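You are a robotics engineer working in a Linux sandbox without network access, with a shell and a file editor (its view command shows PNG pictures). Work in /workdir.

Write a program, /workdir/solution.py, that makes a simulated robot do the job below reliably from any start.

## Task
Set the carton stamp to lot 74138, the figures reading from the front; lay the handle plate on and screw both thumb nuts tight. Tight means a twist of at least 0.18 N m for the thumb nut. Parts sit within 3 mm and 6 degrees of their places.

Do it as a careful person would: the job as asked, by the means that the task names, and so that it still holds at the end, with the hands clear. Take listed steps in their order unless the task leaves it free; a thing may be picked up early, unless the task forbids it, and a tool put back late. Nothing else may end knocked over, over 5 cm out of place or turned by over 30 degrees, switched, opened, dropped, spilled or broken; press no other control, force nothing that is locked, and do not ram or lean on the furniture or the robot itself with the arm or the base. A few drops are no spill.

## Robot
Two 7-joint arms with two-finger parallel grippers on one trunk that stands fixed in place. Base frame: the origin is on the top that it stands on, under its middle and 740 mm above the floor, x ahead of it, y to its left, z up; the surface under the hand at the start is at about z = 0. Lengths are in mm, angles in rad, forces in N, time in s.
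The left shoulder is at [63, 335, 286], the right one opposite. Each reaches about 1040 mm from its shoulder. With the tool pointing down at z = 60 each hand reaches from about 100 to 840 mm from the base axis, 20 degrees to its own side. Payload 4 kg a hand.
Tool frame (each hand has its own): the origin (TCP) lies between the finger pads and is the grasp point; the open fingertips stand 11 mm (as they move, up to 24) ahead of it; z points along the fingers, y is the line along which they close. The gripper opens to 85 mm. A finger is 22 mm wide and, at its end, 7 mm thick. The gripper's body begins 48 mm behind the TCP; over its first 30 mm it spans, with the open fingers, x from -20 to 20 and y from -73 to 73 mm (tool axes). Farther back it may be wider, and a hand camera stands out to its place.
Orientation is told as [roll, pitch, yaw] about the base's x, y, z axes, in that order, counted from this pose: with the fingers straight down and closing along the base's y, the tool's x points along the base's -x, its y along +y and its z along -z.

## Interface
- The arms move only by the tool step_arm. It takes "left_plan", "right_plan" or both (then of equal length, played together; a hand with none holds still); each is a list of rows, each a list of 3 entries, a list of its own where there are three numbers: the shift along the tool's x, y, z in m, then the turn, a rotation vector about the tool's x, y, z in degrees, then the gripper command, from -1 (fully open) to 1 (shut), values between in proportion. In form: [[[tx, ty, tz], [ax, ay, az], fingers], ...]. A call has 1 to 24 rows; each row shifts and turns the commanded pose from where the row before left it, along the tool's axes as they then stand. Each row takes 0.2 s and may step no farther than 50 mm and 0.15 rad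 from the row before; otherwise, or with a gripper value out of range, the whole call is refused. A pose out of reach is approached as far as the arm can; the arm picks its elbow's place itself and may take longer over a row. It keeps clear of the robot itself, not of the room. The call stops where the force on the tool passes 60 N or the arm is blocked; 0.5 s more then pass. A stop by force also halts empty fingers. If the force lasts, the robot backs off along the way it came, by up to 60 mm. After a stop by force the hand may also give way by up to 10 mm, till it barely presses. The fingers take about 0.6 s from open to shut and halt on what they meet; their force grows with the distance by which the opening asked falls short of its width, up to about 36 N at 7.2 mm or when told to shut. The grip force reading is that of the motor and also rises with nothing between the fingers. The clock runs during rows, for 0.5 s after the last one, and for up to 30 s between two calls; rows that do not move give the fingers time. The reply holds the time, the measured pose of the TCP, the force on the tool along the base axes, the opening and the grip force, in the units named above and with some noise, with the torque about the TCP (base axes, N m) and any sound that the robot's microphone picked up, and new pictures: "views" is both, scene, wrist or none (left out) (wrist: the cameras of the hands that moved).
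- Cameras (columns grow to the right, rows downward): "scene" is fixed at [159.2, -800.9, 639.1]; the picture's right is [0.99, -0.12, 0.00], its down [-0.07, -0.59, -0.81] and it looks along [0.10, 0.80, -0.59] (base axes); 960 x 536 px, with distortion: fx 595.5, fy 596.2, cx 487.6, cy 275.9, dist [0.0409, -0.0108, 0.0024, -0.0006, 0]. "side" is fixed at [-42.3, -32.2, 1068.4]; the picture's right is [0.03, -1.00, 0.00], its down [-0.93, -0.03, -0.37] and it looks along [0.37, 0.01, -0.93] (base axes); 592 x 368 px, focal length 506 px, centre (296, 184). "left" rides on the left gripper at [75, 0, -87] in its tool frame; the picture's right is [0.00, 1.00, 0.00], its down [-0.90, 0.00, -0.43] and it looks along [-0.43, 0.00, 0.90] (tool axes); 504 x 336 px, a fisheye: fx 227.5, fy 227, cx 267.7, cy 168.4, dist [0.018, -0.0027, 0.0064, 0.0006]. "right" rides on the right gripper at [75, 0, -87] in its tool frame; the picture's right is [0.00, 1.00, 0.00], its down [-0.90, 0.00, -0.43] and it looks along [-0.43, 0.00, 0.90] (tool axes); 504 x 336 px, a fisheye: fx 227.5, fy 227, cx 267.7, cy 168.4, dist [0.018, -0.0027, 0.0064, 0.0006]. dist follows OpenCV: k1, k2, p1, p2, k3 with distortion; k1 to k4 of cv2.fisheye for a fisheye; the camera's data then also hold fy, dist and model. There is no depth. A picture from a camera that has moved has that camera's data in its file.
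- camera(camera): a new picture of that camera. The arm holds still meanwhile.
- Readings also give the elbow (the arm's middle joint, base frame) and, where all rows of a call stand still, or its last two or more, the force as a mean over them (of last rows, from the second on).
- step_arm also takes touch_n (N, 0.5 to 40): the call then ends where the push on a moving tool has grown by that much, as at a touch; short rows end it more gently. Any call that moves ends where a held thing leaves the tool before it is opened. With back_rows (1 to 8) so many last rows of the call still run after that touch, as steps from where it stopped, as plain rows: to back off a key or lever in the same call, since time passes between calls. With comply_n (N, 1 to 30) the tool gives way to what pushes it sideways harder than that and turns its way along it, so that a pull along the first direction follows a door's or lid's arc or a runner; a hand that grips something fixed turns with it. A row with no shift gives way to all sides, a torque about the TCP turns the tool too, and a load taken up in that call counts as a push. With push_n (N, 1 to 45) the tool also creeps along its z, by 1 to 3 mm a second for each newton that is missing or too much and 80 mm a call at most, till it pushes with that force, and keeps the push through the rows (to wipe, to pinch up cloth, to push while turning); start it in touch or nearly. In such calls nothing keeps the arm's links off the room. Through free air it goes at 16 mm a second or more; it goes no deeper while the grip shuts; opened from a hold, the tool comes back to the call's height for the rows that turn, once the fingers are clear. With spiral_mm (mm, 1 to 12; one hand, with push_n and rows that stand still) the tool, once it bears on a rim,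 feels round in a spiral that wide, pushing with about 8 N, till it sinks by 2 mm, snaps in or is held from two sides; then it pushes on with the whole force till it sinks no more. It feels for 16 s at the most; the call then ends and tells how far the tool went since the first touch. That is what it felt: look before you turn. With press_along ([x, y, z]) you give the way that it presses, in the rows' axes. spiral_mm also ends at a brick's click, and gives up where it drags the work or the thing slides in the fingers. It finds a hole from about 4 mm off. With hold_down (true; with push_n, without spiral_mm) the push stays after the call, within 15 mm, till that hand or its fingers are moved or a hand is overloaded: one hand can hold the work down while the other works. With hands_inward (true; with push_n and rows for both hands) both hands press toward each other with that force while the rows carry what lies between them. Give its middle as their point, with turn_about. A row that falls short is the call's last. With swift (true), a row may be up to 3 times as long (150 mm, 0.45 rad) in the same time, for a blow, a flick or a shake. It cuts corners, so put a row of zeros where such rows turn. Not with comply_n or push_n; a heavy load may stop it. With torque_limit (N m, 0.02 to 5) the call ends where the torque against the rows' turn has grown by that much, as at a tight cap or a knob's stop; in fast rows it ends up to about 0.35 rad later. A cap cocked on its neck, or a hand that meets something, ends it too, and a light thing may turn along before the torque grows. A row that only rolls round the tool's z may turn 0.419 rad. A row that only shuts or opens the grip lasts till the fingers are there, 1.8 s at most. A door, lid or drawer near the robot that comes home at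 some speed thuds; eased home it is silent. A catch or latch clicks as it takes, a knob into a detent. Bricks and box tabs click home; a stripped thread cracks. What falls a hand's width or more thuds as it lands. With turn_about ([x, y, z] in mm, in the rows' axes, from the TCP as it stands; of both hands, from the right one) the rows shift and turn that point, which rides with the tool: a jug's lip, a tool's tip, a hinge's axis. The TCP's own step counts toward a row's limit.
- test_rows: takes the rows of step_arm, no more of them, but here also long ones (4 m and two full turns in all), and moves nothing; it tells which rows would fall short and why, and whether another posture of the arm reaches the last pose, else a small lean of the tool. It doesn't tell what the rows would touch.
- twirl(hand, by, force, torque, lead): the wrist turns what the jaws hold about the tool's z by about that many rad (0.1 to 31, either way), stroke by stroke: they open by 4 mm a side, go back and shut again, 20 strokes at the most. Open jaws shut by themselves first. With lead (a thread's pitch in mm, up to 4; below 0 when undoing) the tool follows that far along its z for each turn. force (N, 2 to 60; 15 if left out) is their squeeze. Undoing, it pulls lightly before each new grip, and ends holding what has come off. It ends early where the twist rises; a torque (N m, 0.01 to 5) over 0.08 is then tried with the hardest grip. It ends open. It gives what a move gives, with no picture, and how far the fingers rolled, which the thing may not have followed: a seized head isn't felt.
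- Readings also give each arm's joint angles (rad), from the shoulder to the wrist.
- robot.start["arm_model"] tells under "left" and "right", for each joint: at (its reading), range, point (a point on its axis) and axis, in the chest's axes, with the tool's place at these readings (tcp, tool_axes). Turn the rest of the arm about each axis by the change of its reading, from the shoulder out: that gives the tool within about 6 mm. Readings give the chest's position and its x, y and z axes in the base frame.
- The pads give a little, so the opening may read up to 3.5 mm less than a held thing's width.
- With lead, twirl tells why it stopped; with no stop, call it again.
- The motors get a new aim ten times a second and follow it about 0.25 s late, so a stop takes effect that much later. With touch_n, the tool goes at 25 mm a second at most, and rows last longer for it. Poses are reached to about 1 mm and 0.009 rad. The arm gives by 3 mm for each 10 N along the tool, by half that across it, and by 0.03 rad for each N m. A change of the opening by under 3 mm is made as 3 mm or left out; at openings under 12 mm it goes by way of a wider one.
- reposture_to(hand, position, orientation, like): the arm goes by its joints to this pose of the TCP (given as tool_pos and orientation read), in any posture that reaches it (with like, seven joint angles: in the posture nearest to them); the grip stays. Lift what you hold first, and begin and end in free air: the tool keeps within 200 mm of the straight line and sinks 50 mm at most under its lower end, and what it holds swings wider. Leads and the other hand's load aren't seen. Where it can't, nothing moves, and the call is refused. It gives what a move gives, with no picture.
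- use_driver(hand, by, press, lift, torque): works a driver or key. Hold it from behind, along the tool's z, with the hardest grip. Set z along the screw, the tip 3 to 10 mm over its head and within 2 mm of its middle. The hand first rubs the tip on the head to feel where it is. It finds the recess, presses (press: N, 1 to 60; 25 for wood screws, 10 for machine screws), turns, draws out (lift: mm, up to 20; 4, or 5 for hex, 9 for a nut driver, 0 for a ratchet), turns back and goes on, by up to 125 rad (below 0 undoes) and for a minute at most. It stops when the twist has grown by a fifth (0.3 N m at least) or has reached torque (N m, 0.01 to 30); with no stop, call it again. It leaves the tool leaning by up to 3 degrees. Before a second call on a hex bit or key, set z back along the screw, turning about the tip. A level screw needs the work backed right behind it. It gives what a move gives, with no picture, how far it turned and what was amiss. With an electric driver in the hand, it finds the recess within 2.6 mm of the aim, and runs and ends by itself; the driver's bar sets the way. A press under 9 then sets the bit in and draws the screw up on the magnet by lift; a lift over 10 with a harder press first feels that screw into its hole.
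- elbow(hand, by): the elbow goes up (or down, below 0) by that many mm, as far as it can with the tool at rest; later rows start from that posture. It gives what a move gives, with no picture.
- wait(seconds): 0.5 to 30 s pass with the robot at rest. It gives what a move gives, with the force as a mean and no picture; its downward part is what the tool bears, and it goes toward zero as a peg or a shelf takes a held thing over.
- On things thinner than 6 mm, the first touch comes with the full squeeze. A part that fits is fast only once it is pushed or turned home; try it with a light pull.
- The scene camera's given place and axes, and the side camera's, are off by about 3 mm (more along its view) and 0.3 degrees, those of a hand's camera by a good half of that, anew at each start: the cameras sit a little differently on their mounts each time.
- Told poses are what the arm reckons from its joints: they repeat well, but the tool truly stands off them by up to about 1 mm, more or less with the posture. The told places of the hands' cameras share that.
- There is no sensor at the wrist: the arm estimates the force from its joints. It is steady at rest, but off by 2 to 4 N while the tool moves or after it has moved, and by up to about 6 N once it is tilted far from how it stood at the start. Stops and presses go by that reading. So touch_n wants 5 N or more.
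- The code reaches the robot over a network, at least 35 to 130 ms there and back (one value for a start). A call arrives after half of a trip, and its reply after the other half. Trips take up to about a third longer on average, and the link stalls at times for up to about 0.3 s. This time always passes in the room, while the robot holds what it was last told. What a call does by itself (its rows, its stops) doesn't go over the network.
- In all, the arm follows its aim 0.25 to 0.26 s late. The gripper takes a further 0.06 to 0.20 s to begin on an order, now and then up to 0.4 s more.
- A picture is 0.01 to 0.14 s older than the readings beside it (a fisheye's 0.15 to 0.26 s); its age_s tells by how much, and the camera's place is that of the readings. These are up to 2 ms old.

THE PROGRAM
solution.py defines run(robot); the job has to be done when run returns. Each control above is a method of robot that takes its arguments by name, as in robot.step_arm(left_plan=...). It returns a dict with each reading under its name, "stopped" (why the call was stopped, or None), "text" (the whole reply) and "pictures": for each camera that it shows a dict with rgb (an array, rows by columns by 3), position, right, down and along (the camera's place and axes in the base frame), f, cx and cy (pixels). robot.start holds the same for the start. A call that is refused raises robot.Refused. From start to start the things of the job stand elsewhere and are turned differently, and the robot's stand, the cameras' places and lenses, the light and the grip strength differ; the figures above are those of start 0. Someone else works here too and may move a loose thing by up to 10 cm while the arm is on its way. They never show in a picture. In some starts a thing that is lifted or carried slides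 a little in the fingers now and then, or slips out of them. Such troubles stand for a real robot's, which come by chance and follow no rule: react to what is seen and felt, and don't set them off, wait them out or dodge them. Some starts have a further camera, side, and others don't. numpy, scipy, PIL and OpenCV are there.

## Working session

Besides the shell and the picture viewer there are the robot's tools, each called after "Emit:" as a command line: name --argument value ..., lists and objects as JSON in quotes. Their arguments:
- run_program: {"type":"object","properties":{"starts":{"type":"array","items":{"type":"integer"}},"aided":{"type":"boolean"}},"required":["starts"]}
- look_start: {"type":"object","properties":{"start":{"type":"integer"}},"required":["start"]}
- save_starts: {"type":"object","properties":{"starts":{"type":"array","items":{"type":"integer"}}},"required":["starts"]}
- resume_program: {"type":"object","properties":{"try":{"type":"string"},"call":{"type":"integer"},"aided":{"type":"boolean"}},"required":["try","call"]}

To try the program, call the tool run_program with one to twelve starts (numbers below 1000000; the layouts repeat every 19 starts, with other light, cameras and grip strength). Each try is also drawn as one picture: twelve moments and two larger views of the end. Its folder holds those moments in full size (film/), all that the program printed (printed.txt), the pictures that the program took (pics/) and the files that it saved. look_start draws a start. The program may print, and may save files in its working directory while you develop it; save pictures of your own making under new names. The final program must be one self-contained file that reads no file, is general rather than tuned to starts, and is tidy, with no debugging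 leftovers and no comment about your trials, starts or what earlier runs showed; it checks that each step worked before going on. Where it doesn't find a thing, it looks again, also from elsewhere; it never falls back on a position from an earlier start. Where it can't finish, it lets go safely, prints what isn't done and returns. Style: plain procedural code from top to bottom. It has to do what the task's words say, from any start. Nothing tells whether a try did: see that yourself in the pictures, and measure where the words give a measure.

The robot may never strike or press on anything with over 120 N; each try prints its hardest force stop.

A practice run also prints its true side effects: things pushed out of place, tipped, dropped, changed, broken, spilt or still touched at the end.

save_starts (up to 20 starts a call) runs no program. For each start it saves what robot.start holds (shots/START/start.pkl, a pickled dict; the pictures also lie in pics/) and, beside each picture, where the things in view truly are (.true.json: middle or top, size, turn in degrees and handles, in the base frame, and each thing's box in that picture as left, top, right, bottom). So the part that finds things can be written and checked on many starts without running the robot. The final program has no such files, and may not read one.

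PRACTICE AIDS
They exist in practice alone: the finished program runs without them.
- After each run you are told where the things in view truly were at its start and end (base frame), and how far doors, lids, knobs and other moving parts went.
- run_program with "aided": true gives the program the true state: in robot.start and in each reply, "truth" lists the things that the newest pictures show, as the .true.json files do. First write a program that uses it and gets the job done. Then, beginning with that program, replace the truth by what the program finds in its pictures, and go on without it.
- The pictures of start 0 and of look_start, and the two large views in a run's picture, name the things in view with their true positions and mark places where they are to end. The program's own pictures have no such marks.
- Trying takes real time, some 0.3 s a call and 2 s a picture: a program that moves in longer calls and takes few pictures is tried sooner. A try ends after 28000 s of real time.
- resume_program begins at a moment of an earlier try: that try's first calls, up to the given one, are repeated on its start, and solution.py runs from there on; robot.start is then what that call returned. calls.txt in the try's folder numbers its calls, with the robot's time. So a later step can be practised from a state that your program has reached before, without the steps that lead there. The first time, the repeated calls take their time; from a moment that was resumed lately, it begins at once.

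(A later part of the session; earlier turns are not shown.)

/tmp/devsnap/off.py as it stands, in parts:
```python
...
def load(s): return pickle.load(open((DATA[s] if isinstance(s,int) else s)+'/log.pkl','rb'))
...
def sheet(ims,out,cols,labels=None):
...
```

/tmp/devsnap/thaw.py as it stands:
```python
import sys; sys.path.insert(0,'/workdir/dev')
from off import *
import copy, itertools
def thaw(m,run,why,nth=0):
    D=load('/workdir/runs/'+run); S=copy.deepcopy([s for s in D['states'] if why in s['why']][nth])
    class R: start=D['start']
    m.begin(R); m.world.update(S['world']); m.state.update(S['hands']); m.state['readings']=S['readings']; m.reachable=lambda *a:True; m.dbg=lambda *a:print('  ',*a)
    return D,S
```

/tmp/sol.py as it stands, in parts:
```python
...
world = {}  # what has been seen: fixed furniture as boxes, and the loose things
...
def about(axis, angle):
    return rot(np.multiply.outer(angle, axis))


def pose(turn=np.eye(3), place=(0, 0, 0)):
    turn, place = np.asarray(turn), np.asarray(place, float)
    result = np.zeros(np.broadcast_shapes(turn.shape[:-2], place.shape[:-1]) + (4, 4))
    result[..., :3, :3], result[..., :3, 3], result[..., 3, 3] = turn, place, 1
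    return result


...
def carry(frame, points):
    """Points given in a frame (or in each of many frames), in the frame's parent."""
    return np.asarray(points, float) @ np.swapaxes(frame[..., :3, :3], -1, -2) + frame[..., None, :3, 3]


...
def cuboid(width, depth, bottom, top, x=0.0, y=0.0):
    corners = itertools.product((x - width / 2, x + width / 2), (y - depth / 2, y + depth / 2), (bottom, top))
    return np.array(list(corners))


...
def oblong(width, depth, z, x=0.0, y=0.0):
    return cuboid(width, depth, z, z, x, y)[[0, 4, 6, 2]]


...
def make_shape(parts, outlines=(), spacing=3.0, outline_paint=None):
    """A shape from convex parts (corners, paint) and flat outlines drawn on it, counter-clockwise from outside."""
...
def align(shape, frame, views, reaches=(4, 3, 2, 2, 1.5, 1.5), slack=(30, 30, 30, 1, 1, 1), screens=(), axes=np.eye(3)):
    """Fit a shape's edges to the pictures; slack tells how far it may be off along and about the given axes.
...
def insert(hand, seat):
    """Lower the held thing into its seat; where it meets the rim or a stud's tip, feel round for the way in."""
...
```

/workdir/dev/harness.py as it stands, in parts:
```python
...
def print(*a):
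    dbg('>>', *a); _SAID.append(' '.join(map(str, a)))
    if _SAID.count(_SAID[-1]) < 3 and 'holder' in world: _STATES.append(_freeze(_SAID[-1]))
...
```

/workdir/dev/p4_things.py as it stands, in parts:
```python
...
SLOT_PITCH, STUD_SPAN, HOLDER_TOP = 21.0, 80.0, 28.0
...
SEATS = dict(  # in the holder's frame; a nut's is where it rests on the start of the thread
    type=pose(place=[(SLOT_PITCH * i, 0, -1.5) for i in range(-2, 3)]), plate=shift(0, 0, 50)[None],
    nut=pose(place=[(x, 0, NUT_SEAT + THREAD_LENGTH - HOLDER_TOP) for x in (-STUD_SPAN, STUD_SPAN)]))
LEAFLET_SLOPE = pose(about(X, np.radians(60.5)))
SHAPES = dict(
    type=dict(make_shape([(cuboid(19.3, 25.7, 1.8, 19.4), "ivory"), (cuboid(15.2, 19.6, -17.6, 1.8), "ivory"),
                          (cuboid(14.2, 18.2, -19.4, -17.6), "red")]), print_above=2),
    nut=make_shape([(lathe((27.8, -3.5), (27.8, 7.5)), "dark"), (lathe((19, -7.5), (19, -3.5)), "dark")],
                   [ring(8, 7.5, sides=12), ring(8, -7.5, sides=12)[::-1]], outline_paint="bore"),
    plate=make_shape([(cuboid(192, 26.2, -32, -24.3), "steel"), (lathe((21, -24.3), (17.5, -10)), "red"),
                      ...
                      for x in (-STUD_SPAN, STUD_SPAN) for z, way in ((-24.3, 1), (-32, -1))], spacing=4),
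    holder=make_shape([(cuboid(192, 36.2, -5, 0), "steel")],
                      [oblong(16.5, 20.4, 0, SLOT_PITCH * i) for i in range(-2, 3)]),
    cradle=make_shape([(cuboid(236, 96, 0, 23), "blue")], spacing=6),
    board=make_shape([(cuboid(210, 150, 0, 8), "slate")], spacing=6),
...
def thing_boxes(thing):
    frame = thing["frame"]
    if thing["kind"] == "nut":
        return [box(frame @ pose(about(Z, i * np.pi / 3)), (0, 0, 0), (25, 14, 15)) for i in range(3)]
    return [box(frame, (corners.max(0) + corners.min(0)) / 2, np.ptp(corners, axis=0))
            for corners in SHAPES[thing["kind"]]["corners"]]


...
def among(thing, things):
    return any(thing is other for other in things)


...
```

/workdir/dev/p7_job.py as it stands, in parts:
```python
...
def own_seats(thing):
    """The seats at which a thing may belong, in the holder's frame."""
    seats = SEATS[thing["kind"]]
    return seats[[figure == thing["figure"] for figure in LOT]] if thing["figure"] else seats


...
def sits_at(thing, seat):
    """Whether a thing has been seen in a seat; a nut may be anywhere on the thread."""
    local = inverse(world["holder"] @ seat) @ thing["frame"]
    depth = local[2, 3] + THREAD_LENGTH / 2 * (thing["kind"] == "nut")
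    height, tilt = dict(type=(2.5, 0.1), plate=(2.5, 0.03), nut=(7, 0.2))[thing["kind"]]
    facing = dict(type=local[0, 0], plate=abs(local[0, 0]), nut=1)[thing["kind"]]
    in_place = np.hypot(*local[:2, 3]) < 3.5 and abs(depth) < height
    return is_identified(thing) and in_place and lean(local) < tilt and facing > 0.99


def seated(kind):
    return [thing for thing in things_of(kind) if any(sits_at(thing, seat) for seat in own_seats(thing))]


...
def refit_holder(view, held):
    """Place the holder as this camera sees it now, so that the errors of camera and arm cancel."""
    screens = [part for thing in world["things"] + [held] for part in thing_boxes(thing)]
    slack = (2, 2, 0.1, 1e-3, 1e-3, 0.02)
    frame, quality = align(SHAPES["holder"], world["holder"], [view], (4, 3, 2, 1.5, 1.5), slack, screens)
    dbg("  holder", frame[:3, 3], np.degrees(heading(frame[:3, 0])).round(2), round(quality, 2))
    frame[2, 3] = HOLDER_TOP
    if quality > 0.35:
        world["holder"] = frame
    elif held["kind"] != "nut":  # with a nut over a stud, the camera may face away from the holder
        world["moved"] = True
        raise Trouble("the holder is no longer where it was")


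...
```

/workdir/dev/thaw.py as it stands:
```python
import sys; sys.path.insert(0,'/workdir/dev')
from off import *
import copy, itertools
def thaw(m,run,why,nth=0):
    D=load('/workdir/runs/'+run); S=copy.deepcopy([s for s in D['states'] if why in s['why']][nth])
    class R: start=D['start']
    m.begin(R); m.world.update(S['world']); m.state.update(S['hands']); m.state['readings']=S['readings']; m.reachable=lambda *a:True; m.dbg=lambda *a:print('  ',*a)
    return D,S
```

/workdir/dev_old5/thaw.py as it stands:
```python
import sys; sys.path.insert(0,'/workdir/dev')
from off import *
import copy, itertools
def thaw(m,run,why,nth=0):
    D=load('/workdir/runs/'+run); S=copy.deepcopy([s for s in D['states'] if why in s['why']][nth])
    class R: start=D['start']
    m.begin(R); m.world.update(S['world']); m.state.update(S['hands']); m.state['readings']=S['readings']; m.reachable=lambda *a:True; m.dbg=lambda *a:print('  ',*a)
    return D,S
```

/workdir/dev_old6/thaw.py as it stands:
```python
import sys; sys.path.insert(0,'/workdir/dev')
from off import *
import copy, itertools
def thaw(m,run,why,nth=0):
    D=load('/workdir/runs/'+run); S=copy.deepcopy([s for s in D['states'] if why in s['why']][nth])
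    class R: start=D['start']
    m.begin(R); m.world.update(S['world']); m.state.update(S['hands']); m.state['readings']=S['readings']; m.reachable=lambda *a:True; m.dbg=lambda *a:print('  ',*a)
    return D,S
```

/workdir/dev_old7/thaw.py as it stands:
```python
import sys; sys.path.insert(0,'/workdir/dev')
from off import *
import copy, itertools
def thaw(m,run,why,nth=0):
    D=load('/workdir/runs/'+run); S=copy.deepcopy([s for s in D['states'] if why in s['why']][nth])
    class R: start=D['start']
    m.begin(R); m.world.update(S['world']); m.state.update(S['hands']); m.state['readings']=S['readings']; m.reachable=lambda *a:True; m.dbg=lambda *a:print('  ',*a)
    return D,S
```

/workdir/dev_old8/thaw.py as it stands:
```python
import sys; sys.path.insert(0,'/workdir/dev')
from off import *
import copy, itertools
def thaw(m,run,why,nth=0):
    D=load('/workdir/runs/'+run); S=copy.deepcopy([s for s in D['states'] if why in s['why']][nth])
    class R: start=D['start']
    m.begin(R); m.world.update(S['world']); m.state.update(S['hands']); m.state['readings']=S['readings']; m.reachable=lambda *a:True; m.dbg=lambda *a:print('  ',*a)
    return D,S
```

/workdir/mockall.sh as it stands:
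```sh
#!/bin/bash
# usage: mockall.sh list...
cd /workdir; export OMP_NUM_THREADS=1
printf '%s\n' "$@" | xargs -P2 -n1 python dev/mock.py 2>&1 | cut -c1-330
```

```bash
cd /workdir; cp -r dev dev_old9; python - <<'E'
import re
p='dev/p4_things.py'; s=open(p).read()
s=s.replace('''LEAFLET_SLOPE = pose(about(X, np.radians(60.5)))
SHAPES = dict(
    type=dict(make_shape([(cuboid(19.3, 25.7, 1.8, 19.4), "ivory"), (cuboid(15.2, 19.6, -17.6, 1.8), "ivory"),
''','''LEAFLET_SLOPE = pose(about(X, np.radians(60.5)))
TYPE_HEAD, HOLDER_BAR = cuboid(19.3, 25.7, 1.8, 19.4), cuboid(192, 36.2, -5, 0)
SLOTS = [oblong(16.5, 20.4, 0, x) for x in SEATS["type"][:, 0, 3]]
SHAPES = dict(
    type=dict(make_shape([(TYPE_HEAD, "ivory"), (cuboid(15.2, 19.6, -17.6, 1.8), "ivory"),
''')
s=s.replace('''    holder=make_shape([(cuboid(192, 36.2, -5, 0), "steel")],
                      [oblong(16.5, 20.4, 0, SLOT_PITCH * i) for i in range(-2, 3)]),
''','''    holder=make_shape([(HOLDER_BAR, "steel")], SLOTS),
''')
open(p,'w').write(s)
p='dev/p7_job.py'; s=open(p).read()
s=s.replace('''    """Place the holder as this camera sees it now, so that the errors of camera and arm cancel."""
    screens = [part for thing in world["things"] + [held] for part in thing_boxes(thing)]
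    slack = (2, 2, 0.1, 1e-3, 1e-3, 0.02)
    frame, quality = align(SHAPES["holder"], world["holder"], [view], (4, 3, 2, 1.5, 1.5), slack, screens)
''','''    """Place the holder with its types as this camera sees it now, so that the errors of camera and arm cancel."""
    types, slack = seated("type"), (2, 2, 0.1, 1e-3, 1e-3, 0.02)
    heads = [(carry(seat, TYPE_HEAD), "ivory") for thing in types for seat in own_seats(thing) if sits_at(thing, seat)]
    shape = dict(make_shape([(HOLDER_BAR, "steel")] + heads, SLOTS), print_above=1)
    screens = [part for thing in world["things"] + [held] if not among(thing, types) for part in thing_boxes(thing)]
    frame, quality = align(shape, world["holder"], [view], (4, 3, 2, 1.5, 1.5), slack, screens)
''')
s=s.replace("if quality > 0.35:\n        world[\"holder\"] = frame","if quality > 0.25:\n        world[\"holder\"] = frame")
s=s.replace("np.hypot(*local[:2, 3]) < 3.5 and","np.hypot(*local[:2, 3]) < 6 and")
open(p,'w').write(s)
E
git diff --no-index --stat dev_old9 dev | cat; sed -n 1,110p dev/p2_camera.py
```

```text
# ---------------------------------------------------------------- hand cameras

NOMINAL_MOUNT = pose(about(Y, np.radians(-25.5)) @ about(Z, np.pi / 2), (75, 0, -87))
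DOWNWARD = np.array([about(Z, yaw) @ rot(0.35 * tilt) @ DOWN
                     for yaw in np.arange(12) * np.pi / 6 for tilt in (0 * Z, X, -X, Y, -Y)])
DISC = cv2.getStructuringElement(cv2.MORPH_ELLIPSE, (9, 9))
PAINTS = ("wood", "ivory", "red", "blue", "slate", "dark", "bore", "steel", "paper", "shade")


def above(values, limit, width):
    """A soft comparison with a limit, from -1 to 1."""
    return np.clip((values - limit) / width, -1, 1)


def colours_of(rgb):
    """Warmth, greenness and lightness of each pixel."""
    red, green, blue = np.moveaxis(np.log(cv2.GaussianBlur(rgb.astype(np.float32), (0, 0), 0.9) + 4), 2, 0)
    return np.dstack([red - blue, green - (red + blue) / 2, (red + green + blue) / 3])


def table_colour(pictures):
    """The colour of the well-lit table, which fills most of the pictures."""
    colours = np.vstack([colours_of(picture["rgb"])[20:200:3, 90:420:3].reshape(-1, 3) for picture in pictures])
    colours = colours[colours[:, 2] > np.percentile(colours[:, 2], 40)]
    return np.median(colours[colours[:, 0] > np.percentile(colours[:, 0], 80) - 0.15], 0)


def paint_maps(rgb, table):
    """How much each pixel looks like each paint, from -1 to 1; colours are judged against the table's."""
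    warmth, green, light = np.moveaxis(colours_of(rgb) - table.astype(np.float32), 2, 0)
    lit = light[(np.abs(warmth) < 0.09) & (light > -0.7)]
    light = light - (np.percentile(lit, 65) if len(lit) > 3000 else 0)
    unprinted = cv2.morphologyEx(light, cv2.MORPH_CLOSE, DISC)
    around = cv2.morphologyEx(light, cv2.MORPH_CLOSE, np.ones((45, 45), np.uint8))
    hollow = cv2.morphologyEx(light, cv2.MORPH_BLACKHAT, np.ones((17, 17), np.uint8))
    reddish = np.minimum(above(0.15 * warmth - green, 0.13, 0.05), above(light, -2.6, 0.3))
    grey = above(-warmth, 0.13 + 0.1 * np.minimum(light, 0), 0.06)
    maps = dict(wood=[-grey, -reddish, above(light, -2.2, 0.3)],
                ivory=[grey, above(warmth, -0.35, 0.05), above(unprinted, -0.85, 0.25), -reddish],
                red=[reddish],
                blue=[above(-warmth, 0.48 - 0.13 * np.minimum(light, 0), 0.06), above(-green, -0.12, 0.05)],
                slate=[above(-warmth, 0.22, 0.08), above(-light, 0.05, 0.12), above(-green, -0.12, 0.05)],
                dark=[above(-warmth, 0.0, 0.12), above(-light, 0.5, 0.15), above(around - light, 0.25, 0.2)],
                bore=[above(hollow, 0.3, 0.3), above(-light, 0.7, 0.3)],
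                steel=[grey, above(warmth, -0.5, 0.06),
                       above(light, -0.45 + 0.5 * above(-warmth, 0.42, 0.05).clip(0), 0.25)],
                paper=[grey, above(unprinted, -0.45, 0.25), above(warmth, -0.45, 0.05)],
                shade=[-light])
    return np.dstack([np.min(maps[paint], 0) for paint in PAINTS])


def finger_boxes(gap):
    """The parts of the hand that its camera sees, in the tool frame."""
    tip, boxes = fingertip(gap), [box(np.eye(4), (0, 0, -95), (44, 90, 66))]
    for side in (1, -1):
        knee, hip = np.array([0, side * (gap / 2 + 16), tip - 44]), np.array([0, side * 45, -75])
        boxes += [box(np.eye(4), (0, side * (gap / 2 + 4), tip - 19), (23, 9, 39)),
                  box(np.eye(4), (0, side * (gap / 2 + 10), tip - 26), (20, 10, 36)),
                  box(np.eye(4), (knee + hip) / 2, (36, abs(knee[1] - hip[1]) + 28, knee[2] - hip[2] + 12))]
    return boxes


def uncovered(view, boxes):
    """A mask of the pixels that look at the table past all of the boxes."""
    height, width = view["rgb"].shape[:2]
    eye = view["camera"][:3, 3]
    sights = rays(view, np.dstack(np.meshgrid(np.arange(1, width, 3.0), np.arange(1, height, 3.0))))
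    ends = eye + sights * (eye[2] / np.maximum(-sights[..., 2:], 0.1))
    return cv2.resize((~blocked(eye, ends, boxes)).astype(np.float32), (width, height))


def view_of(hand, picture, tool, gap):
    """A picture with its lens, the pose of the tool that carried the camera, and maps made from it."""
    rgb = picture["rgb"]
    view = dict(hand=hand, tool=tool, gap=gap, rgb=rgb, focal=np.array([picture["f"], picture["fy"]]),
                centre=np.array([picture["cx"], picture["cy"]]), dist=np.array(picture["dist"]),
                camera=tool @ state[hand]["mount"], smooth=cv2.GaussianBlur(rgb.astype(np.float32), (0, 0), 0.6))
    view["unprinted"] = cv2.morphologyEx(view["smooth"], cv2.MORPH_CLOSE, DISC)
    lens = cv2.circle(np.zeros(rgb.shape[:2], np.float32), view["centre"].astype(int), 250, 1, -1)
    lens *= uncovered(view, [(tool @ frame, half) for frame, half in finger_boxes(gap)])
    view["open"] = cv2.erode(lens, np.ones((5, 5), np.uint8), borderValue=0)
    view["known"] = view["open"] * uncovered(view, stand_boxes() + arm_boxes("left")[:-1] + arm_boxes("right")[:-1])
    return view


def painted(view):
    """Add the paint maps to a view, without the walls and the leaflet, which are as pale as the types."""
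    view["known"] = view["known"] * uncovered(view, world["tall"])
    view["paints"] = paint_maps(view["rgb"], state[view["hand"]]["table"]) * view["known"][..., None]
    return view


def snap(hand):
    """A view from a hand's camera, once the arm has come to rest."""
    state["readings"] = state["robot"].wait(seconds=0.5)
    return view_of(hand, state["robot"].camera(camera=hand)["pictures"][hand], tool_of(hand), gap_of(hand))


def bend_of(view, angle):
    square, (a, b, c, d) = angle * angle, view["dist"]
    return 1 + square * (a + square * (b + square * (c + square * d)))


def project(view, points):
    """Pixels of points in the base frame."""
    local = (points - view["camera"][:3, 3]) @ view["camera"][:3, :3]
    radius = np.hypot(local[..., 0], local[..., 1]) + 1e-9
    angle = np.arctan2(radius, local[..., 2])
    return local[..., :2] * (angle * bend_of(view, angle) / radius)[..., None] * view["focal"] + view["centre"]
bash: git: command not found
```

```bash
cd /workdir; cat dev/p1_motion.py
```

```text
"""Set the carton stamp to its lot number, lay the handle plate on and tighten both thumb nuts.

The hand cameras find the furniture and the loose parts by fitting their shapes to the pictures. A part that cannot
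be taken straight to its seat is first stood upright on a free part of the table. Each part is looked at before it
is grasped, in the hand, and in its seat.

Lengths are in mm and angles in rad. A pose is a 4 x 4 matrix in the robot's base frame.
"""
import itertools
import re

import cv2
import numpy as np
from scipy import ndimage
from scipy.spatial import ConvexHull
from scipy.spatial.transform import Rotation

LOT = "74138"
HANDS = ("left", "right")
OTHER = {"left": "right", "right": "left"}
X, Y, Z = np.eye(3)
DOWN = np.diag([-1.0, 1.0, -1.0])
FULL_GAP = 85.0
NO_LOAD = np.zeros((0, 4))
REST = [0, -0.25, 0, 0.9, 0, 1.2]  # the first six joints of an idle arm
RAISED = [0.35, 0.1, 0, 1.45]  # the first four joints of an arm that holds its wrist high over the table
TRAVEL_HEIGHTS = (0, 110, 135, 160, 200, 260, 330)
RETREATS = (  # a first height, a last height, and the share of the way to the table's middle
    (110, 170, 0), (170, 260, 0), (110, 200, 0.25), (110, 260, 0.5), (170, 260, 0.5), (110, 330, 1))

state = {}  # the robot, its newest readings, and per hand: arm model, aim, finger order, camera mount
world = {}  # what has been seen: fixed furniture as boxes, and the loose things


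class Trouble(Exception):
    """A step did not work; the caller looks again and tries anew."""


# ---------------------------------------------------------------- geometry

def unit(v):
    return v / (np.linalg.norm(v, axis=-1, keepdims=True) + 1e-12)


def rot(vector):
    """Rotation matrices of rotation vectors."""
    vector = np.array(vector, float)
    return Rotation.from_rotvec(vector.reshape(-1, 3)).as_matrix().reshape(vector.shape + (3,))


def rotvec(matrix):
    """Rotation vectors of rotation matrices."""
    return Rotation.from_matrix(matrix.reshape(-1, 3, 3)).as_rotvec().reshape(matrix.shape[:-1])


def about(axis, angle):
    return rot(np.multiply.outer(angle, axis))


def pose(turn=np.eye(3), place=(0, 0, 0)):
    turn, place = np.asarray(turn), np.asarray(place, float)
    result = np.zeros(np.broadcast_shapes(turn.shape[:-2], place.shape[:-1]) + (4, 4))
    result[..., :3, :3], result[..., :3, 3], result[..., 3, 3] = turn, place, 1
    return result


def shift(*place):
    return pose(place=place)


def inverse(frame):
    return np.linalg.inv(frame)


def carry(frame, points):
    """Points given in a frame (or in each of many frames), in the frame's parent."""
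    return np.asarray(points, float) @ np.swapaxes(frame[..., :3, :3], -1, -2) + frame[..., None, :3, 3]


def spot(frame, point):
    return frame[..., :3, :3] @ np.asarray(point, float) + frame[..., :3, 3]


def heading(vector):
    return np.arctan2(vector[..., 1], vector[..., 0])


def lean(frame):
    """Angle between a frame's z and the vertical."""
    return np.arccos(np.clip(frame[..., 2, 2], -1, 1))


def apart(a, b):
    """Distance and angle between two poses."""
    turn = b[..., :3, :3] @ np.swapaxes(a[..., :3, :3], -1, -2)
    angle = np.arccos(np.clip((np.trace(turn, axis1=-2, axis2=-1) - 1) / 2, -1, 1))
    return np.linalg.norm(b[..., :3, 3] - a[..., :3, 3], axis=-1), angle


def glide(a, b, steps, long_way=False):
    """Poses on a straight way from a (left out) to b, turning about the vertical and tilting evenly."""
    turn = b[:3, :3] @ a[:3, :3].T
    quaternion = Rotation.from_matrix(turn).as_quat(canonical=True)
    twist = 2 * np.arctan2(quaternion[2], quaternion[3])
    tilt = rotvec(about(Z, -twist) @ turn)
    if long_way:
        twist -= 2 * np.pi * np.sign(twist)
    share = np.arange(1, steps + 1) / steps
    return pose(about(Z, share * twist) @ about(tilt, share) @ a[:3, :3],
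                a[:3, 3] + np.outer(share, b[:3, 3] - a[:3, 3]))


def lifted(frame, height):
    """The pose, raised to that height if it is lower."""
    return shift(0, 0, max(0.0, height - frame[2, 3])) @ frame


# ---------------------------------------------------------------- arm kinematics

def arm_model(start, hand):
    told = start["arm_model"][hand]
    chest = pose(np.array(start["chest axes"]).T, start["chest position"])
    axes, points = unit(np.array(told["axis"]) @ chest[:3, :3].T), carry(chest, told["point"])
    twists = np.zeros((7, 4, 4))
    twists[:, :3, :3] = np.cross(np.eye(3), axes[:, None])
    twists[:, :3, 3] = np.cross(points, axes)
    tool = chest @ pose(rot(rotvec(np.array(told["tool_axes"]).T)), told["tcp"])
    return dict(at=np.array(told["at"]), range=np.array(told["range"]), axes=axes, points=points,
                twists=twists, tool=tool)


def forward(hand, joints):
    """Tool poses, joint axes and joint points for rows of joint angles."""
    arm = state[hand]["arm"]
    change = (np.atleast_2d(joints) - arm["at"])[..., None, None]
    frame, axes, points = np.tile(np.eye(4), (len(change), 1, 1)), [], []
    for i, twist in enumerate(arm["twists"]):
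        axes.append(frame[:, :3, :3] @ arm["axes"][i])
        points.append(spot(frame, arm["points"][i]))
        frame = frame @ (np.eye(4) + np.sin(change[:, i]) * twist + (1 - np.cos(change[:, i])) * twist @ twist)
    return frame @ arm["tool"], np.stack(axes, 1), np.stack(points, 1)


def converge(hand, joints, goals, rounds):
    """Move rows of joint angles toward their goal poses by the smallest steps, as the arm does."""
    for _ in range(rounds):
        tool, axes, points = forward(hand, joints)
        turn = goals[:, :3, :3] @ np.swapaxes(tool[:, :3, :3], 1, 2)
        skew = (turn - np.swapaxes(turn, 1, 2)) / 2
        error = np.hstack([(goals - tool)[:, :3, 3] / 1000, skew[:, [2, 0, 1], [1, 2, 0]]])
        rates = np.concatenate([np.cross(axes, tool[:, None, :3, 3] - points) / 1000, axes], 2)
        step = rates @ np.linalg.solve(np.swapaxes(rates, 1, 2) @ rates + 1e-5 * np.eye(6), error[..., None])
        joints = joints + np.clip(step[..., 0], -0.5, 0.5)
    return joints


def euler_zyz(turn, branch):
    first = np.arctan2(branch * turn[:, 1, 2], branch * turn[:, 0, 2])
    second = branch * np.arccos(np.clip(turn[:, 2, 2], -1, 1))
    return np.stack([first, second, np.arctan2(branch * turn[:, 2, 1], -branch * turn[:, 2, 0])], 1)


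def wrist_span(hand, goals):
    """The way from the shoulder to the wrist for tool poses, and the lengths of upper arm and forearm."""
    tool, _, points = forward(hand, np.zeros(7))
    shoulder, elbow, wrist = points[0, [1, 3, 5]]
    span = goals[..., :3, 3] - goals[..., :3, 2] * (tool[0, 2, 3] - wrist[2]) - shoulder
    return span, elbow[2] - shoulder[2], wrist[2] - elbow[2]


def in_reach(hand, goals):
    """A quick test that the elbow need be neither folded up nor stretched out."""
    span, upper, fore = wrist_span(hand, goals)
    length = np.linalg.norm(span, axis=-1)
    bend = np.arccos(np.clip((length ** 2 - upper ** 2 - fore ** 2) / (2 * upper * fore), -1, 1))
    return (bend > 0.62) & (bend < state[hand]["arm"]["range"][3, 1] - 0.04)


def postures(hand, goals):
    """Several elbow-up postures for each of the tool poses: an array of goals x postures x 7."""
    straight, axes, _ = forward(hand, np.zeros(7))
    signs = np.sign(axes[0].sum(1))
    span, upper, fore = wrist_span(hand, goals)
    length = np.linalg.norm(span, axis=1)
    bend = np.arccos(np.clip((length ** 2 - upper ** 2 - fore ** 2) / (2 * upper * fore), -0.95, 0.99))
    rise = np.arctan2(fore * np.sin(bend), upper + fore * np.cos(bend))
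    plane = about(Z, heading(span)) @ about(Y, np.arccos(span[:, 2] / length) - rise)
    found = []
    for swivel, branch in itertools.product((0.02, -0.35, 0.35), (1, -1)):
        shoulder = rot(unit(span) * swivel) @ plane
        one, two = euler_zyz(shoulder, 1), euler_zyz(shoulder, -1)
        first = np.where((np.abs(one).sum(1) < np.abs(two).sum(1))[:, None], one, two)
        wrist = np.swapaxes(shoulder @ about(Y, bend), 1, 2) @ goals[:, :3, :3] @ straight[0, :3, :3].T
        found.append(np.column_stack([first, bend, euler_zyz(wrist, branch)]) * signs)
    joints = converge(hand, np.stack(found, 1).reshape(-1, 7), np.repeat(goals, len(found), 0), 4)
    return ((joints + np.pi) % (2 * np.pi) - np.pi).reshape(len(goals), -1, 7)


def leeway(hand, joints):
    """How far each joint is from the nearer end of its range."""
    low, high = state[hand]["arm"]["range"].T
    return np.minimum(joints - low, high - joints)


def trace(hand, joints, paths):
    """Follow each path from its row of joint angles: how far the joints stay from their ends, and the last angles.

    A joint that starts at its end counts as being a little way off it. The arm picks its elbow's place itself,
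    so the elbow is given the more room the more the upper arm has twisted on the way."""
    margin, passed, credit = np.full(len(joints), 0.5), [joints], np.maximum(0.07 - leeway(hand, joints), 0)
    for goals in np.swapaxes(paths, 0, 1):
        before, joints = joints, converge(hand, joints, goals, 2)
        distance, angle = apart(forward(hand, joints)[0], goals)
        margin = np.minimum(margin, (leeway(hand, joints) + credit).min(1))
        margin[(distance > 2) | (angle > 0.02) | (np.abs(joints - before).max(1) > 0.9)] = -1
        passed.append(joints)
    twisted = np.abs(np.array(passed) - passed[0])[..., 2].ravel()
    gaps = arm_clearance(hand, np.vstack(passed), np.minimum(110 * twisted, 100)).reshape(len(passed), -1)
    margin[(gaps < np.minimum(gaps[0] - 5 + np.arange(len(passed))[:, None], 10)).any(0)] = -1
    return margin, joints


# ---------------------------------------------------------------- keeping clear

def box(frame, centre, size):
    return frame @ shift(*centre), np.array(size, float) / 2


def box_distance(points, frame, half):
    beyond = np.abs((points - frame[:3, 3]) @ frame[:3, :3]) - half
    return np.linalg.norm(np.maximum(beyond, 0), axis=-1) + np.minimum(beyond.max(-1), 0)


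def clearance(spheres, boxes):
    """For sets of spheres (x, y, z, radius), the least gap to the table and the boxes, counted up to 30 mm."""
    flat = spheres.reshape(-1, 4)
    gaps = np.minimum(flat[:, 2] - flat[:, 3], 30.0)
    x, y, z, reach = np.ascontiguousarray(flat.T) + np.array([[0], [0], [0], [30.0]])
    for frame, half in boxes:
        extent = np.abs(frame[:3, :3]) @ half
        near = np.flatnonzero((z - reach < frame[2, 3] + extent[2]) & (np.abs(y - frame[1, 3]) - reach < extent[1]))
        near = near[np.abs(x[near] - frame[0, 3]) - reach[near] < extent[0]]
        gaps[near] = np.minimum(gaps[near], box_distance(flat[near, :3], frame, half) - flat[near, 3])
    return gaps.reshape(spheres.shape[:-1]).min(-1)


def moved_spheres(frames, spheres):
    points = carry(frames, spheres[:, :3])
    return np.concatenate([points, np.broadcast_to(spheres[:, 3:], points.shape[:-1] + (1,))], -1)


def fingertip(gap):
    """How far the fingertips stand ahead of the TCP at that opening."""
    return np.sqrt(57.2 ** 2 - (gap / 2 - 4.9) ** 2) - 32.3


def hand_spheres(gap):
    """The hand and wrist as spheres in the tool frame; all but the fingers have some room to spare."""
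    tip, pad = fingertip(gap), gap / 2
    knee, hip = np.array([pad + 19, tip - 47]), np.array([66 + gap / 20, -57 - gap / 3])
    half = [(x, pad + y, tip - z, 0) for x in (-11, -4, 4, 11) for y, z in ((0, 0), (7, 0), (13, 6))]
    half += [(x, pad + y, tip - z, 0) for x in (-11, 11) for y in (0, 13) for z in (9, 18, 27, 36)]
    half += [(x, *(knee + share * (hip - knee)), 14) for x in (-8, 8) for share in (0, 0.33, 0.67, 1)]
    half += [(x, pad + 6, tip - 47, 9) for x in (-12, 12)]
    half += [(0, 12, -68, 22), (0, 26, -85, 24), (-43, 9, -90, 18), (-43, 9, -108, 18), (78, 6, -90, 24),
             (58, 28, -152, 28)]
    spheres = half + [(x, -y, z, r) for x, y, z, r in half]
    spheres += [(52, 0, -108, 16), (62, 0, -152, 28), (0, 0, -118, 48), (0, 0, -155, 50), (0, 0, -200, 54),
                (0, 0, -255, 56), (0, 0, -310, 60)]
    return np.array(spheres, float)


def bar(a, b, width):
    """A box along the line from a to b."""
    along = unit(b - a)
    side = unit(np.cross(along, [0.01, 1, 0.02]))
    return box(pose(np.column_stack([side, np.cross(along, side), along]), (a + b) / 2), (0, 0, 0),
               (width, width, np.linalg.norm(b - a)))


def stand_boxes():
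    return [box(np.eye(4), (-10, 0, 55), (190, 100, 110)), bar(100 * Z, np.array([-160.0, 0, 700]), 70)]


def column_boxes(hand):
    """The round column that carries an arm, with the shoulder on top."""
    foot = state[hand]["arm"]["points"][0] * [1, 1, 0]
    column = [box(pose(about(Z, i * np.pi / 4), foot), (0, 0, 170), (98, 41, 340)) for i in range(4)]
    return column + [box(shift(*foot), (0, 0, 285), (98, 130, 110))]


def arm_boxes(hand, joints=None):
    """The column, upper arm, forearm and hand of an arm, as it stands or in a given posture."""
    tool, _, points = forward(hand, joints_of(hand) if joints is None else joints)
    chain = [points[0, 1] + 50 * Z, points[0, 3], points[0, 5], tool[0, :3, 3]]
    return column_boxes(hand) + [bar(a, b, 104) for a, b in zip(chain, chain[1:])]


def fixed_boxes(hand):
    """The tall things that the whole arm has to keep off: walls, leaflet, the stand and the other arm.

    An arm leaves its rest only after the other one has gone to rest."""
    return world["tall"] + stand_boxes() + arm_boxes(OTHER[hand], REST + [0] if resting(hand) else None)


def obstacles(hand, but=()):
    """Everything that a hand has to keep off, as boxes."""
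    return fixed_boxes(hand) + column_boxes(hand) + boxes_of(but)


def arm_clearance(hand, joints, elbow_room=0.0):
    """How far elbow, forearm and wrist keep off the tall things, for rows of joint angles."""
    spheres = np.pad(forward(hand, joints)[2], ((0, 0), (0, 0), (0, 1)), constant_values=58.0)
    spheres[:, 3, 3] += elbow_room
    return clearance(np.linspace(spheres[:, 3], spheres[:, 5], 4, axis=1), fixed_boxes(hand))


def hand_clearance(frames, gap, boxes, load=NO_LOAD):
    return clearance(moved_spheres(frames, np.vstack([hand_spheres(gap), load])), boxes)


# ---------------------------------------------------------------- moving

def joints_of(hand):
    return np.array(state["readings"][hand + "_joint angles"])


def tool_of(hand):
    turn = Rotation.from_euler("xyz", state["readings"][hand + "_orientation"]).as_matrix()
    return pose(turn @ DOWN, state["readings"][hand + "_tool_pos"])


def gap_of(hand):
    return state["readings"][hand + "_finger_gap"]


def note(hand, reply, aim=None):
    """Keep a reply's readings, and the pose that the hand is now told to hold."""
    state["readings"] = reply
    state[hand]["aim"] = tool_of(hand)
    if aim is not None and not reply["stopped"]:
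        distance, angle = apart(aim, tool_of(hand))
        if distance < 4 and angle < 0.04:
            state[hand]["aim"] = aim
    return reply


def row_between(hand, here, there):
    step = inverse(here) @ there
    return [(step[:3, 3] / 1000).tolist(), np.degrees(rotvec(step[:3, :3])).tolist(), state[hand]["grip"]]


def rows_along(hand, path, stride):
    """Rows of step_arm that lead through the poses, and the pose after each row."""
    rows, reached, here = [], [], state[hand]["aim"]
    for goal in path:
        distance, angle = apart(here, goal)
        for there in glide(here, goal, max(1, int(np.ceil(max(distance / stride, angle / 0.14))))):
            rows.append(row_between(hand, here, there))
            reached.append(there)
            here = there
    return rows, reached


def follow(hand, path, stride=45.0, **options):
    """Lead the tool through the poses; returns why it stopped early, or None."""
    rows, reached = rows_along(hand, path, stride)
    for first in range(0, len(rows), 24):
        reply = state["robot"].step_arm(**{hand + "_plan": rows[first:first + 24]}, **options)
        if note(hand, reply, reached[first:first + 24][-1])["stopped"]:
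            return reply["stopped"]
    return None


def move(hand, path, stride=45.0, **options):
    """Lead the tool through free air."""
    stopped = follow(hand, path, stride, **options)
    if not stopped and apart(tool_of(hand), path[-1])[0] > 4:
        note(hand, state["robot"].wait(seconds=1), path[-1])
    if stopped or apart(tool_of(hand), path[-1])[0] > 8:
        raise Trouble(f"the {hand} hand did not get where it was sent ({stopped or 'it fell short'})")


def steered(hand, goal):
    """The pose to aim at for a near goal, allowing for how far the tool now stands off its aim."""
    return state[hand]["aim"] @ inverse(tool_of(hand)) @ goal


def fingers(hand, gap):
    state[hand]["grip"] = float(np.clip(1 - 2 * gap / FULL_GAP, -1, 1))
    follow(hand, [state[hand]["aim"]])


def reachable(hand, path):
    """Ask the robot whether it can follow the poses from where it stands."""
    stops = [state[hand]["aim"], *path[np.unique(np.linspace(0, len(path) - 1, 24).round().astype(int))]]
    rows = [row_between(hand, here, there) for here, there in zip(stops, stops[1:])]
    return "fall short" not in state["robot"].test_rows(**{hand + "_plan": rows})["text"]


def route(corners, long_way=False, stride=45.0, turn=0.13):
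    """Closely spaced poses through the corners, the first left out."""
    legs = []
    for a, b in zip(corners, corners[1:]):
        distance, angle = apart(a, b)
        turning = long_way and angle > 0.8
        steps = int(np.ceil(max(distance / stride, (2 * np.pi - angle if turning else angle) / turn)))
        legs += list(glide(a, b, steps, turning)) if distance > 0.01 or angle > 1e-4 else []
    return np.array(legs or [corners[-1]])


def swing_is_clear(hand, start, end):
    """Whether the arm keeps well off everything when its joints go straight from one posture to another."""
    joints = np.linspace(start, end, 60)
    tools = forward(hand, joints)[0]
    gaps = np.minimum(hand_clearance(tools, FULL_GAP, obstacles(hand)), arm_clearance(hand, joints) + 5)
    stays_high = tools[:, 2, 3].min() > min(tools[0, 2, 3] - 1, 130)
    return stays_high and (gaps > np.minimum(gaps[0] - 3 + np.arange(len(gaps)), 20)).all()


def swing(hand, joints):
    """Move the joints straight to a posture, by halves if the tool would stray far from a straight line."""
    start, half, goal = forward(hand, np.linspace(joints_of(hand), joints, 3))[0]
    if np.linalg.norm((start + goal - 2 * half)[:3, 3]) > 300:
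        return swing(hand, (joints_of(hand) + joints) / 2) and swing(hand, joints)
    angles = Rotation.from_matrix(goal[:3, :3] @ DOWN).as_euler("xyz")
    try:
        reply = state["robot"].reposture_to(hand=hand, position=goal[:3, 3].tolist(), orientation=angles.tolist(),
                                            like=[float(angle) for angle in joints])
    except state["robot"].Refused:
        return False
    return not note(hand, reply, goal)["stopped"] and np.abs(joints_of(hand) - joints).max() < 0.5


def bowed(hand, path):
    """The path, pushed outward where the wrist would pass too near the arm's own column."""
    span = wrist_span(hand, path)[0] * [1, 1, 0]
    radius = np.linalg.norm(span, axis=1)
    push = np.maximum(np.minimum(np.linspace(radius[0], radius[-1], len(path)), 300) - radius, 0)
    return pose(place=unit(span) * push[:, None]) @ path


def keeps_clear(hand, way, gap, load):
    """Whether the hand and its load keep well off everything on a way; toward its ends they may come nearer."""
    way = np.concatenate([way[:1], route(way, stride=10, turn=0.06)])
    gaps = hand_clearance(way, gap, obstacles(hand), load)
    sideways = np.linalg.norm(np.diff(way[:, :2, 3], axis=0), axis=1) + 60 * apart(way[:-1], way[1:])[1]
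    gone = np.r_[0, np.cumsum(sideways)]
    least = np.minimum(gaps[0] + 0.12 * gone, max(gaps[-1], 2) + 0.12 * (gone[-1] - gone))
    return bool((gaps > np.minimum(least - 1.5, 18)).all())


def climbed(hand, frame, height, gap, load):
    """The pose at that height to which the tool best rises: straight above, or aside where that keeps it clearer."""
    asides = np.vstack([np.zeros(3)] + [ring(span, 0, sides=12) for span in (80, 160, 260)])
    tops = pose(place=asides) @ lifted(frame, height)
    gaps = hand_clearance(np.linspace(frame[None], tops, 8), gap, obstacles(hand), load)
    needed = np.linspace(min(gaps[0, 0] - 0.5, 20), 22, 8)[:, None]
    return tops[np.argmax(np.minimum(gaps - needed, 0).min(0) - np.linalg.norm(asides, axis=1) / 200)]


def retreats(hand, joints, gap):
    """Postures in the free air that the empty hand can take from a posture, each with the way there."""
    here, eased = forward(hand, [joints, np.r_[joints[:6], np.clip(joints[6], -2.6, 2.6)]])[0]
    if here[2, 3] > 600:
        yield joints, here[None]
        return
    homeward = state[hand]["arm"]["points"][0] * [0, 0.3, 0] + 340 * X
    for first, height, share in RETREATS:
        corner = climbed(hand, here, first, gap, NO_LOAD)
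        end = lifted(pose(eased[:3, :3], corner[:3, 3] + share * (homeward - corner[:3, 3]) * [1, 1, 0]), height)
        way = np.concatenate([[here], route([here, corner, end])])
        if hand_clearance(end[None], FULL_GAP, obstacles(hand))[0] > 20 and keeps_clear(hand, way, gap, NO_LOAD):
            margin, after = trace(hand, joints[None], way[None])
            if margin[0] > 0:
                yield after[0], way[1:]


def can_enter(hand, joints, gap):
    """Whether the arm can come down into a posture from high above the table."""
    return any(swing_is_clear(hand, np.r_[high[:4], end[4:]], end)
               for end, _ in retreats(hand, joints, gap) for high in (RAISED, REST))


def detours(start, end):
    """Lists of postures by which the arm may swing from one posture to another, the shortest first."""
    one, two, straighter = start[4:], end[4:], np.array([1, 0.25, 1])
    return [[], [np.r_[RAISED, 0, 1.3, (one[2] + two[2]) / 2]],
            [np.r_[RAISED, wrist] for wrist in (one, two)], [np.r_[REST[:4], wrist] for wrist in (one, two)],
            [np.r_[REST[:4], wrist] for wrist in (one, one * straighter, two * straighter, two)]]


def swings_to(hand, joints, first):
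    """A retreat, and the postures to swing through from there toward a new one; the given detour is tried first."""
    starts = list(retreats(hand, joints_of(hand), gap_of(hand))) or [(joints_of(hand), state[hand]["aim"][None])]
    pairs = list(itertools.product(starts, retreats(hand, joints, gap_of(hand))))
    for detour, ((start, way), (end, _)) in itertools.product(np.roll(range(5), -first), pairs):
        stops = [start, *detours(start, end)[detour], end]
        if all(swing_is_clear(hand, a, b) for a, b in zip(stops, stops[1:])):
            return way, stops[1:]
    raise Trouble(f"the {hand} arm finds no way to another posture")


def repose(hand, joints):
    """Take another posture by way of the free air above the table."""
    for first in range(5):
        way, stops = swings_to(hand, joints, first)
        if apart(way[-1], state[hand]["aim"])[0] > 10:
            move(hand, way)
        if all(swing(hand, stop) for stop in stops):
            return
    raise Trouble(f"the {hand} arm does not swing to another posture")


def resting(hand):
    return np.abs(joints_of(hand)[:6] - REST).max() < 0.25


def rest(hand):
    """Fold an idle arm up high, out of the other one's way."""
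    if not resting(hand):
        choices = np.array([REST + [roll] for roll in (np.clip(joints_of(hand)[6], -2, 2), 0, 1.5, -1.5)])
        gaps = hand_clearance(forward(hand, choices)[0], FULL_GAP, obstacles(hand))
        repose(hand, choices[gaps.argmax()])


def ways(hand, here, joints, path, gap, load):
    """Clear ways from a pose and posture to the first pose of a path, after which the arm can follow the path."""
    for long_way, height in itertools.product((False, True), TRAVEL_HEIGHTS):
        up, over = (climbed(hand, end, height, gap, load) if height else end for end in (here, path[0]))
        across = bowed(hand, np.concatenate([[up], route([up, over], long_way)]))
        way = np.concatenate([[here], route([here, up]), across[1:], route([over, path[0]])])
        way = way[np.r_[True, np.hypot(*apart(way[:-1], way[1:])) > 1e-3]]
        whole = np.concatenate([way, route(path)])
        if keeps_clear(hand, way, gap, load) and trace(hand, joints[None], whole[None])[0][0] > 0.03:
            yield way[min(1, len(way) - 1):]


def way_to(hand, path):
    """A way that the robot agrees to, from where the hand is to the first pose of a path; None if there is none."""
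    clear = ways(hand, state[hand]["aim"], joints_of(hand), path, gap_of(hand), state[hand]["load"])
    return next((way for way in clear if reachable(hand, np.concatenate([way, route(path)]))), None)


def go(hand, path, joints, gap):
    """Bring the empty hand to the first pose of a path, in a posture from which the whole path can be followed.

    The fingers take the opening that is wanted there before they set out, unless they lack the room for it."""
    roomy = hand_clearance(state[hand]["aim"][None], gap, obstacles(hand))[0] > 10
    if gap < gap_of(hand) - 3 or roomy and gap > gap_of(hand) + 3:
        fingers(hand, gap)
    way = None if resting(hand) else way_to(hand, path)
    if way is None:
        repose(hand, joints)
        way = way_to(hand, path)
    if way is None:
        raise Trouble(f"the {hand} arm cannot follow its path")
    move(hand, way)
    if gap > gap_of(hand) + 1:
        fingers(hand, gap)


def best_paths(hand, paths, costs, gaps):
    """Of equally long paths, those that the arm can enter and follow, the cheapest first: cost, index and posture."""
    if not len(paths):
        return
    joints = postures(hand, paths[:, 0])
    count = joints.shape[1]
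    margin, last = trace(hand, joints.reshape(-1, 7), np.repeat(paths, count, 0))
    margin[arm_clearance(hand, joints.reshape(-1, 7)) < 15] = -1
    margin = np.minimum(margin.reshape(-1, count), leeway(hand, joints).min(2))
    most = np.maximum(np.abs(joints), np.abs(last.reshape(joints.shape)))
    effort = np.abs(joints - joints_of(hand))[..., [0, 2, 4, 6]].max(2) * 0.3 + most[..., [2, 4]] @ [0.1, 0.4]
    total = np.where(margin > 0.05, np.asarray(costs)[:, None] + effort + 4 * np.maximum(0.25 - margin, 0), np.inf)
    for index in np.argsort(total.min(1))[:8]:
        cost, first = total[index].min(), joints[index, total[index].argmin()]
        if np.isfinite(cost) and can_enter(hand, first, gaps[index]):
            yield cost + 1.5 * resting(hand), index, first


def begin(robot):
    """Note the robot's start, with nothing known of the table yet."""
    state.update(robot=robot, readings=robot.start, random=np.random.default_rng(0), surveys=0)
    world.update(tall=[], low=[], clutter=[], things=[], views=[], moved=False)
    for hand in HANDS:
        state[hand] = dict(arm=arm_model(robot.start, hand), aim=tool_of(hand), grip=-1.0,
                           thing=None, load=NO_LOAD, mount=NOMINAL_MOUNT)
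```

```bash
cd /workdir; (./mockall.sh 6 3 8 1 > /tmp/mock_a.txt 2>&1 &) ; grep -c "met something" runs/0{17,18,21}*/debug.txt runs/020*/printed.txt | grep -v ":0"; for r in runs/021*; do grep -B14 "met something" $r/debug.txt | grep -E "staging|direct|agree|touch_n|met some" | cut -c1-250; done
```

```text
runs/017_start2/debug.txt:1
runs/021_start101/debug.txt:3
runs/020_start2001/printed.txt:3
    agree type [218.93  20.05   9.68] 90.0 [0.59 0.61]
    agree type [218.93  20.05   9.68] 90.0 [0.5  0.76]
staging type right 6.4 2.0 1 58.8 38.8 [220.   -80.     9.65] 90.0 [0. 0.]
    agree type [460.94 149.81   9.68] 90.0 [0.59 0.72]
   [260] t=379.0 step_arm r {'touch_n': 10} p=[461.7, 150.7, 51.3] o=[0.011, 0.0, -0.232] gap=59.1 g=0.5 F=[1.3, -1.5, -0.2] stopped in row 2 (right hand): the force on the tool changed by as much as was asked; the commanded pose now lies on the row'
>> the fingers met something on their way down to the type
    agree type [218.02 -54.58  19.42] 0.0 [0.44 0.38]
    agree type [218.02 -54.58  19.42] 0.0 [0.53 0.33]
staging type right 6.9 3.3 1 58.8 38.8 [220.    40.     9.65] 90.0 [0. 0.]
    agree type [460.97 149.8    9.71] 90.0 [0.61 0.73]
   [342] t=487.1 step_arm r {'touch_n': 10} p=[457.9, 152.3, 51.3] o=[0.009, -0.005, -0.236] gap=59.1 g=0.1 F=[-0.1, -0.7, -0.4] stopped in row 2 (right hand): the force on the tool changed by as much as was asked; the commanded pose now lies on the 
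>> the fingers met something on their way down to the type
    agree type [348.54 -89.86  26.53] 0.0 [0.37 0.56]
    agree type [348.54 -89.86  26.53] 0.0 [0.36 0.74]
staging type right 7.2 3.8 1 58.8 38.8 [220.    20.     9.65] 90.0 [0. 0.]
    agree type [461.09 149.8    9.7 ] 90.0 [0.64 0.67]
   [394] t=552.7 step_arm r {'touch_n': 10} p=[461.2, 149.9, 48.9] o=[0.009, 0.002, -0.238] gap=59.1 g=0.1 F=[0.1, -2.0, -2.5] stopped in row 2 (right hand): the force on the tool changed by as much as was asked; the commanded pose now lies on the ro
>> the fingers met something on their way down to the type
```

```bash
cd /workdir; sed -n '/\[250\]/,/\[275\]/p' runs/021_start101/debug.txt | cut -c1-330; grep -n "^leaflet\|^rack\|^board\|^cradle" runs/021_start101/debug.txt; ls runs/021_start101/film runs/021_start101/pics | head -30; grep -n "met some" -B8 runs/017_start2/debug.txt | cut -c1-250
```

```text
21:cradle [347.99 -69.94  -0.22] -89.9 [0.68 0.76] [1.44 0.83]
22:board [ 337.88 -321.16   -0.65] -91.1 [0.66 0.83] [1.49 0.79 0.78 0.7 ]
23:rack [332.84 185.42  -0.14] -89.9 [0.58 0.45] [1.04 0.67 0.71 0.55]
24:leaflet [494.09 -63.08   1.86] -84.4 [0.59 0.41] [1.   0.59 0.53 0.69 0.7  0.66]
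runs/021_start101/film:
00_0s.png
01_97s.png
02_158s.png
03_249s.png
04_392s.png
05_611s.png
06_989s.png
07_1222s.png
08_1506s.png
09_1968s.png
10_2454s.png
11_2889s.png

runs/021_start101/pics:
000_left.json
000_left.png
000_right.json
000_right.png
000_scene.json
000_scene.png
000_side.json
000_side.png
007_right.json
007_right.png
012_right.json
012_right.png
016_right.json
016_right.png
021_right.json
436-staging plate right 3.9 1.9 1 52.0 32.0 [ 140. -160.   32.] 0.0 [30. 60.]
437-   [430] t=594.4 step_arm r  p=[317.7, -31.4, 88.7] o=[0.0, 0.002, 1.57] gap=52.4 g=0.1 F=[1.4, -0.9, -0.2]
438-   [432] t=600.0 step_arm r  p=[240.1, -160.5, 135.4] o=[0.0, -0.503, -1.974] gap=52.4 g=0.0 F=[1.5, -1.5, -0.1]
439-   [433] t=602.0 step_arm r  p=[237.5, -166.5, 87.1] o=[0.002, -0.522, -1.854] gap=52.4 g=0.0 F=[0.7, -2.5, 1.2]
440-   [434] t=603.1 wait r {'seconds': 0.5} p=[237.4, -166.6, 87.1] o=[0.002, -0.522, -1.854] gap=52.4 g=0.0 F=[0.8, -2.4, 1.2]
441-    agree plate [ 229.74 -191.18   22.2 ] 87.1 [ 0.47 -0.04]
442-   [436] t=604.4 step_arm r  p=[237.5, -167.8, 74.8] o=[-0.005, -0.48, -1.852] gap=52.4 g=0.1 F=[1.5, -1.7, 0.5]
443-   [437] t=606.6 step_arm r {'touch_n': 10} p=[235.8, -168.7, 46.4] o=[-0.005, -0.47, -1.85] gap=52.0 g=0.0 F=[0.3, -1.1, 3.2] stopped in row 2 (right hand): the force on the tool changed by as much as was asked; the commanded pose now lies on th
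444:>> the fingers met something on their way down to the plate
```

```bash
cd /workdir; cat > /tmp/t33.py <<'E'
import sys; sys.path.insert(0,'dev')
from thaw import *
D=load('/workdir/runs/021_start101')
es=[e for e in D['log'] if 255<=e['call']<=275]
print([(e['call'],e['tag']) for e in es])
sheet([e['view']['rgb'] for e in es[:4]],'v1.png',2)
E
python /tmp/t33.py
```

```text
[(258, 'reach_round'), (268, 'look_at'), (272, 'look_at')]
```

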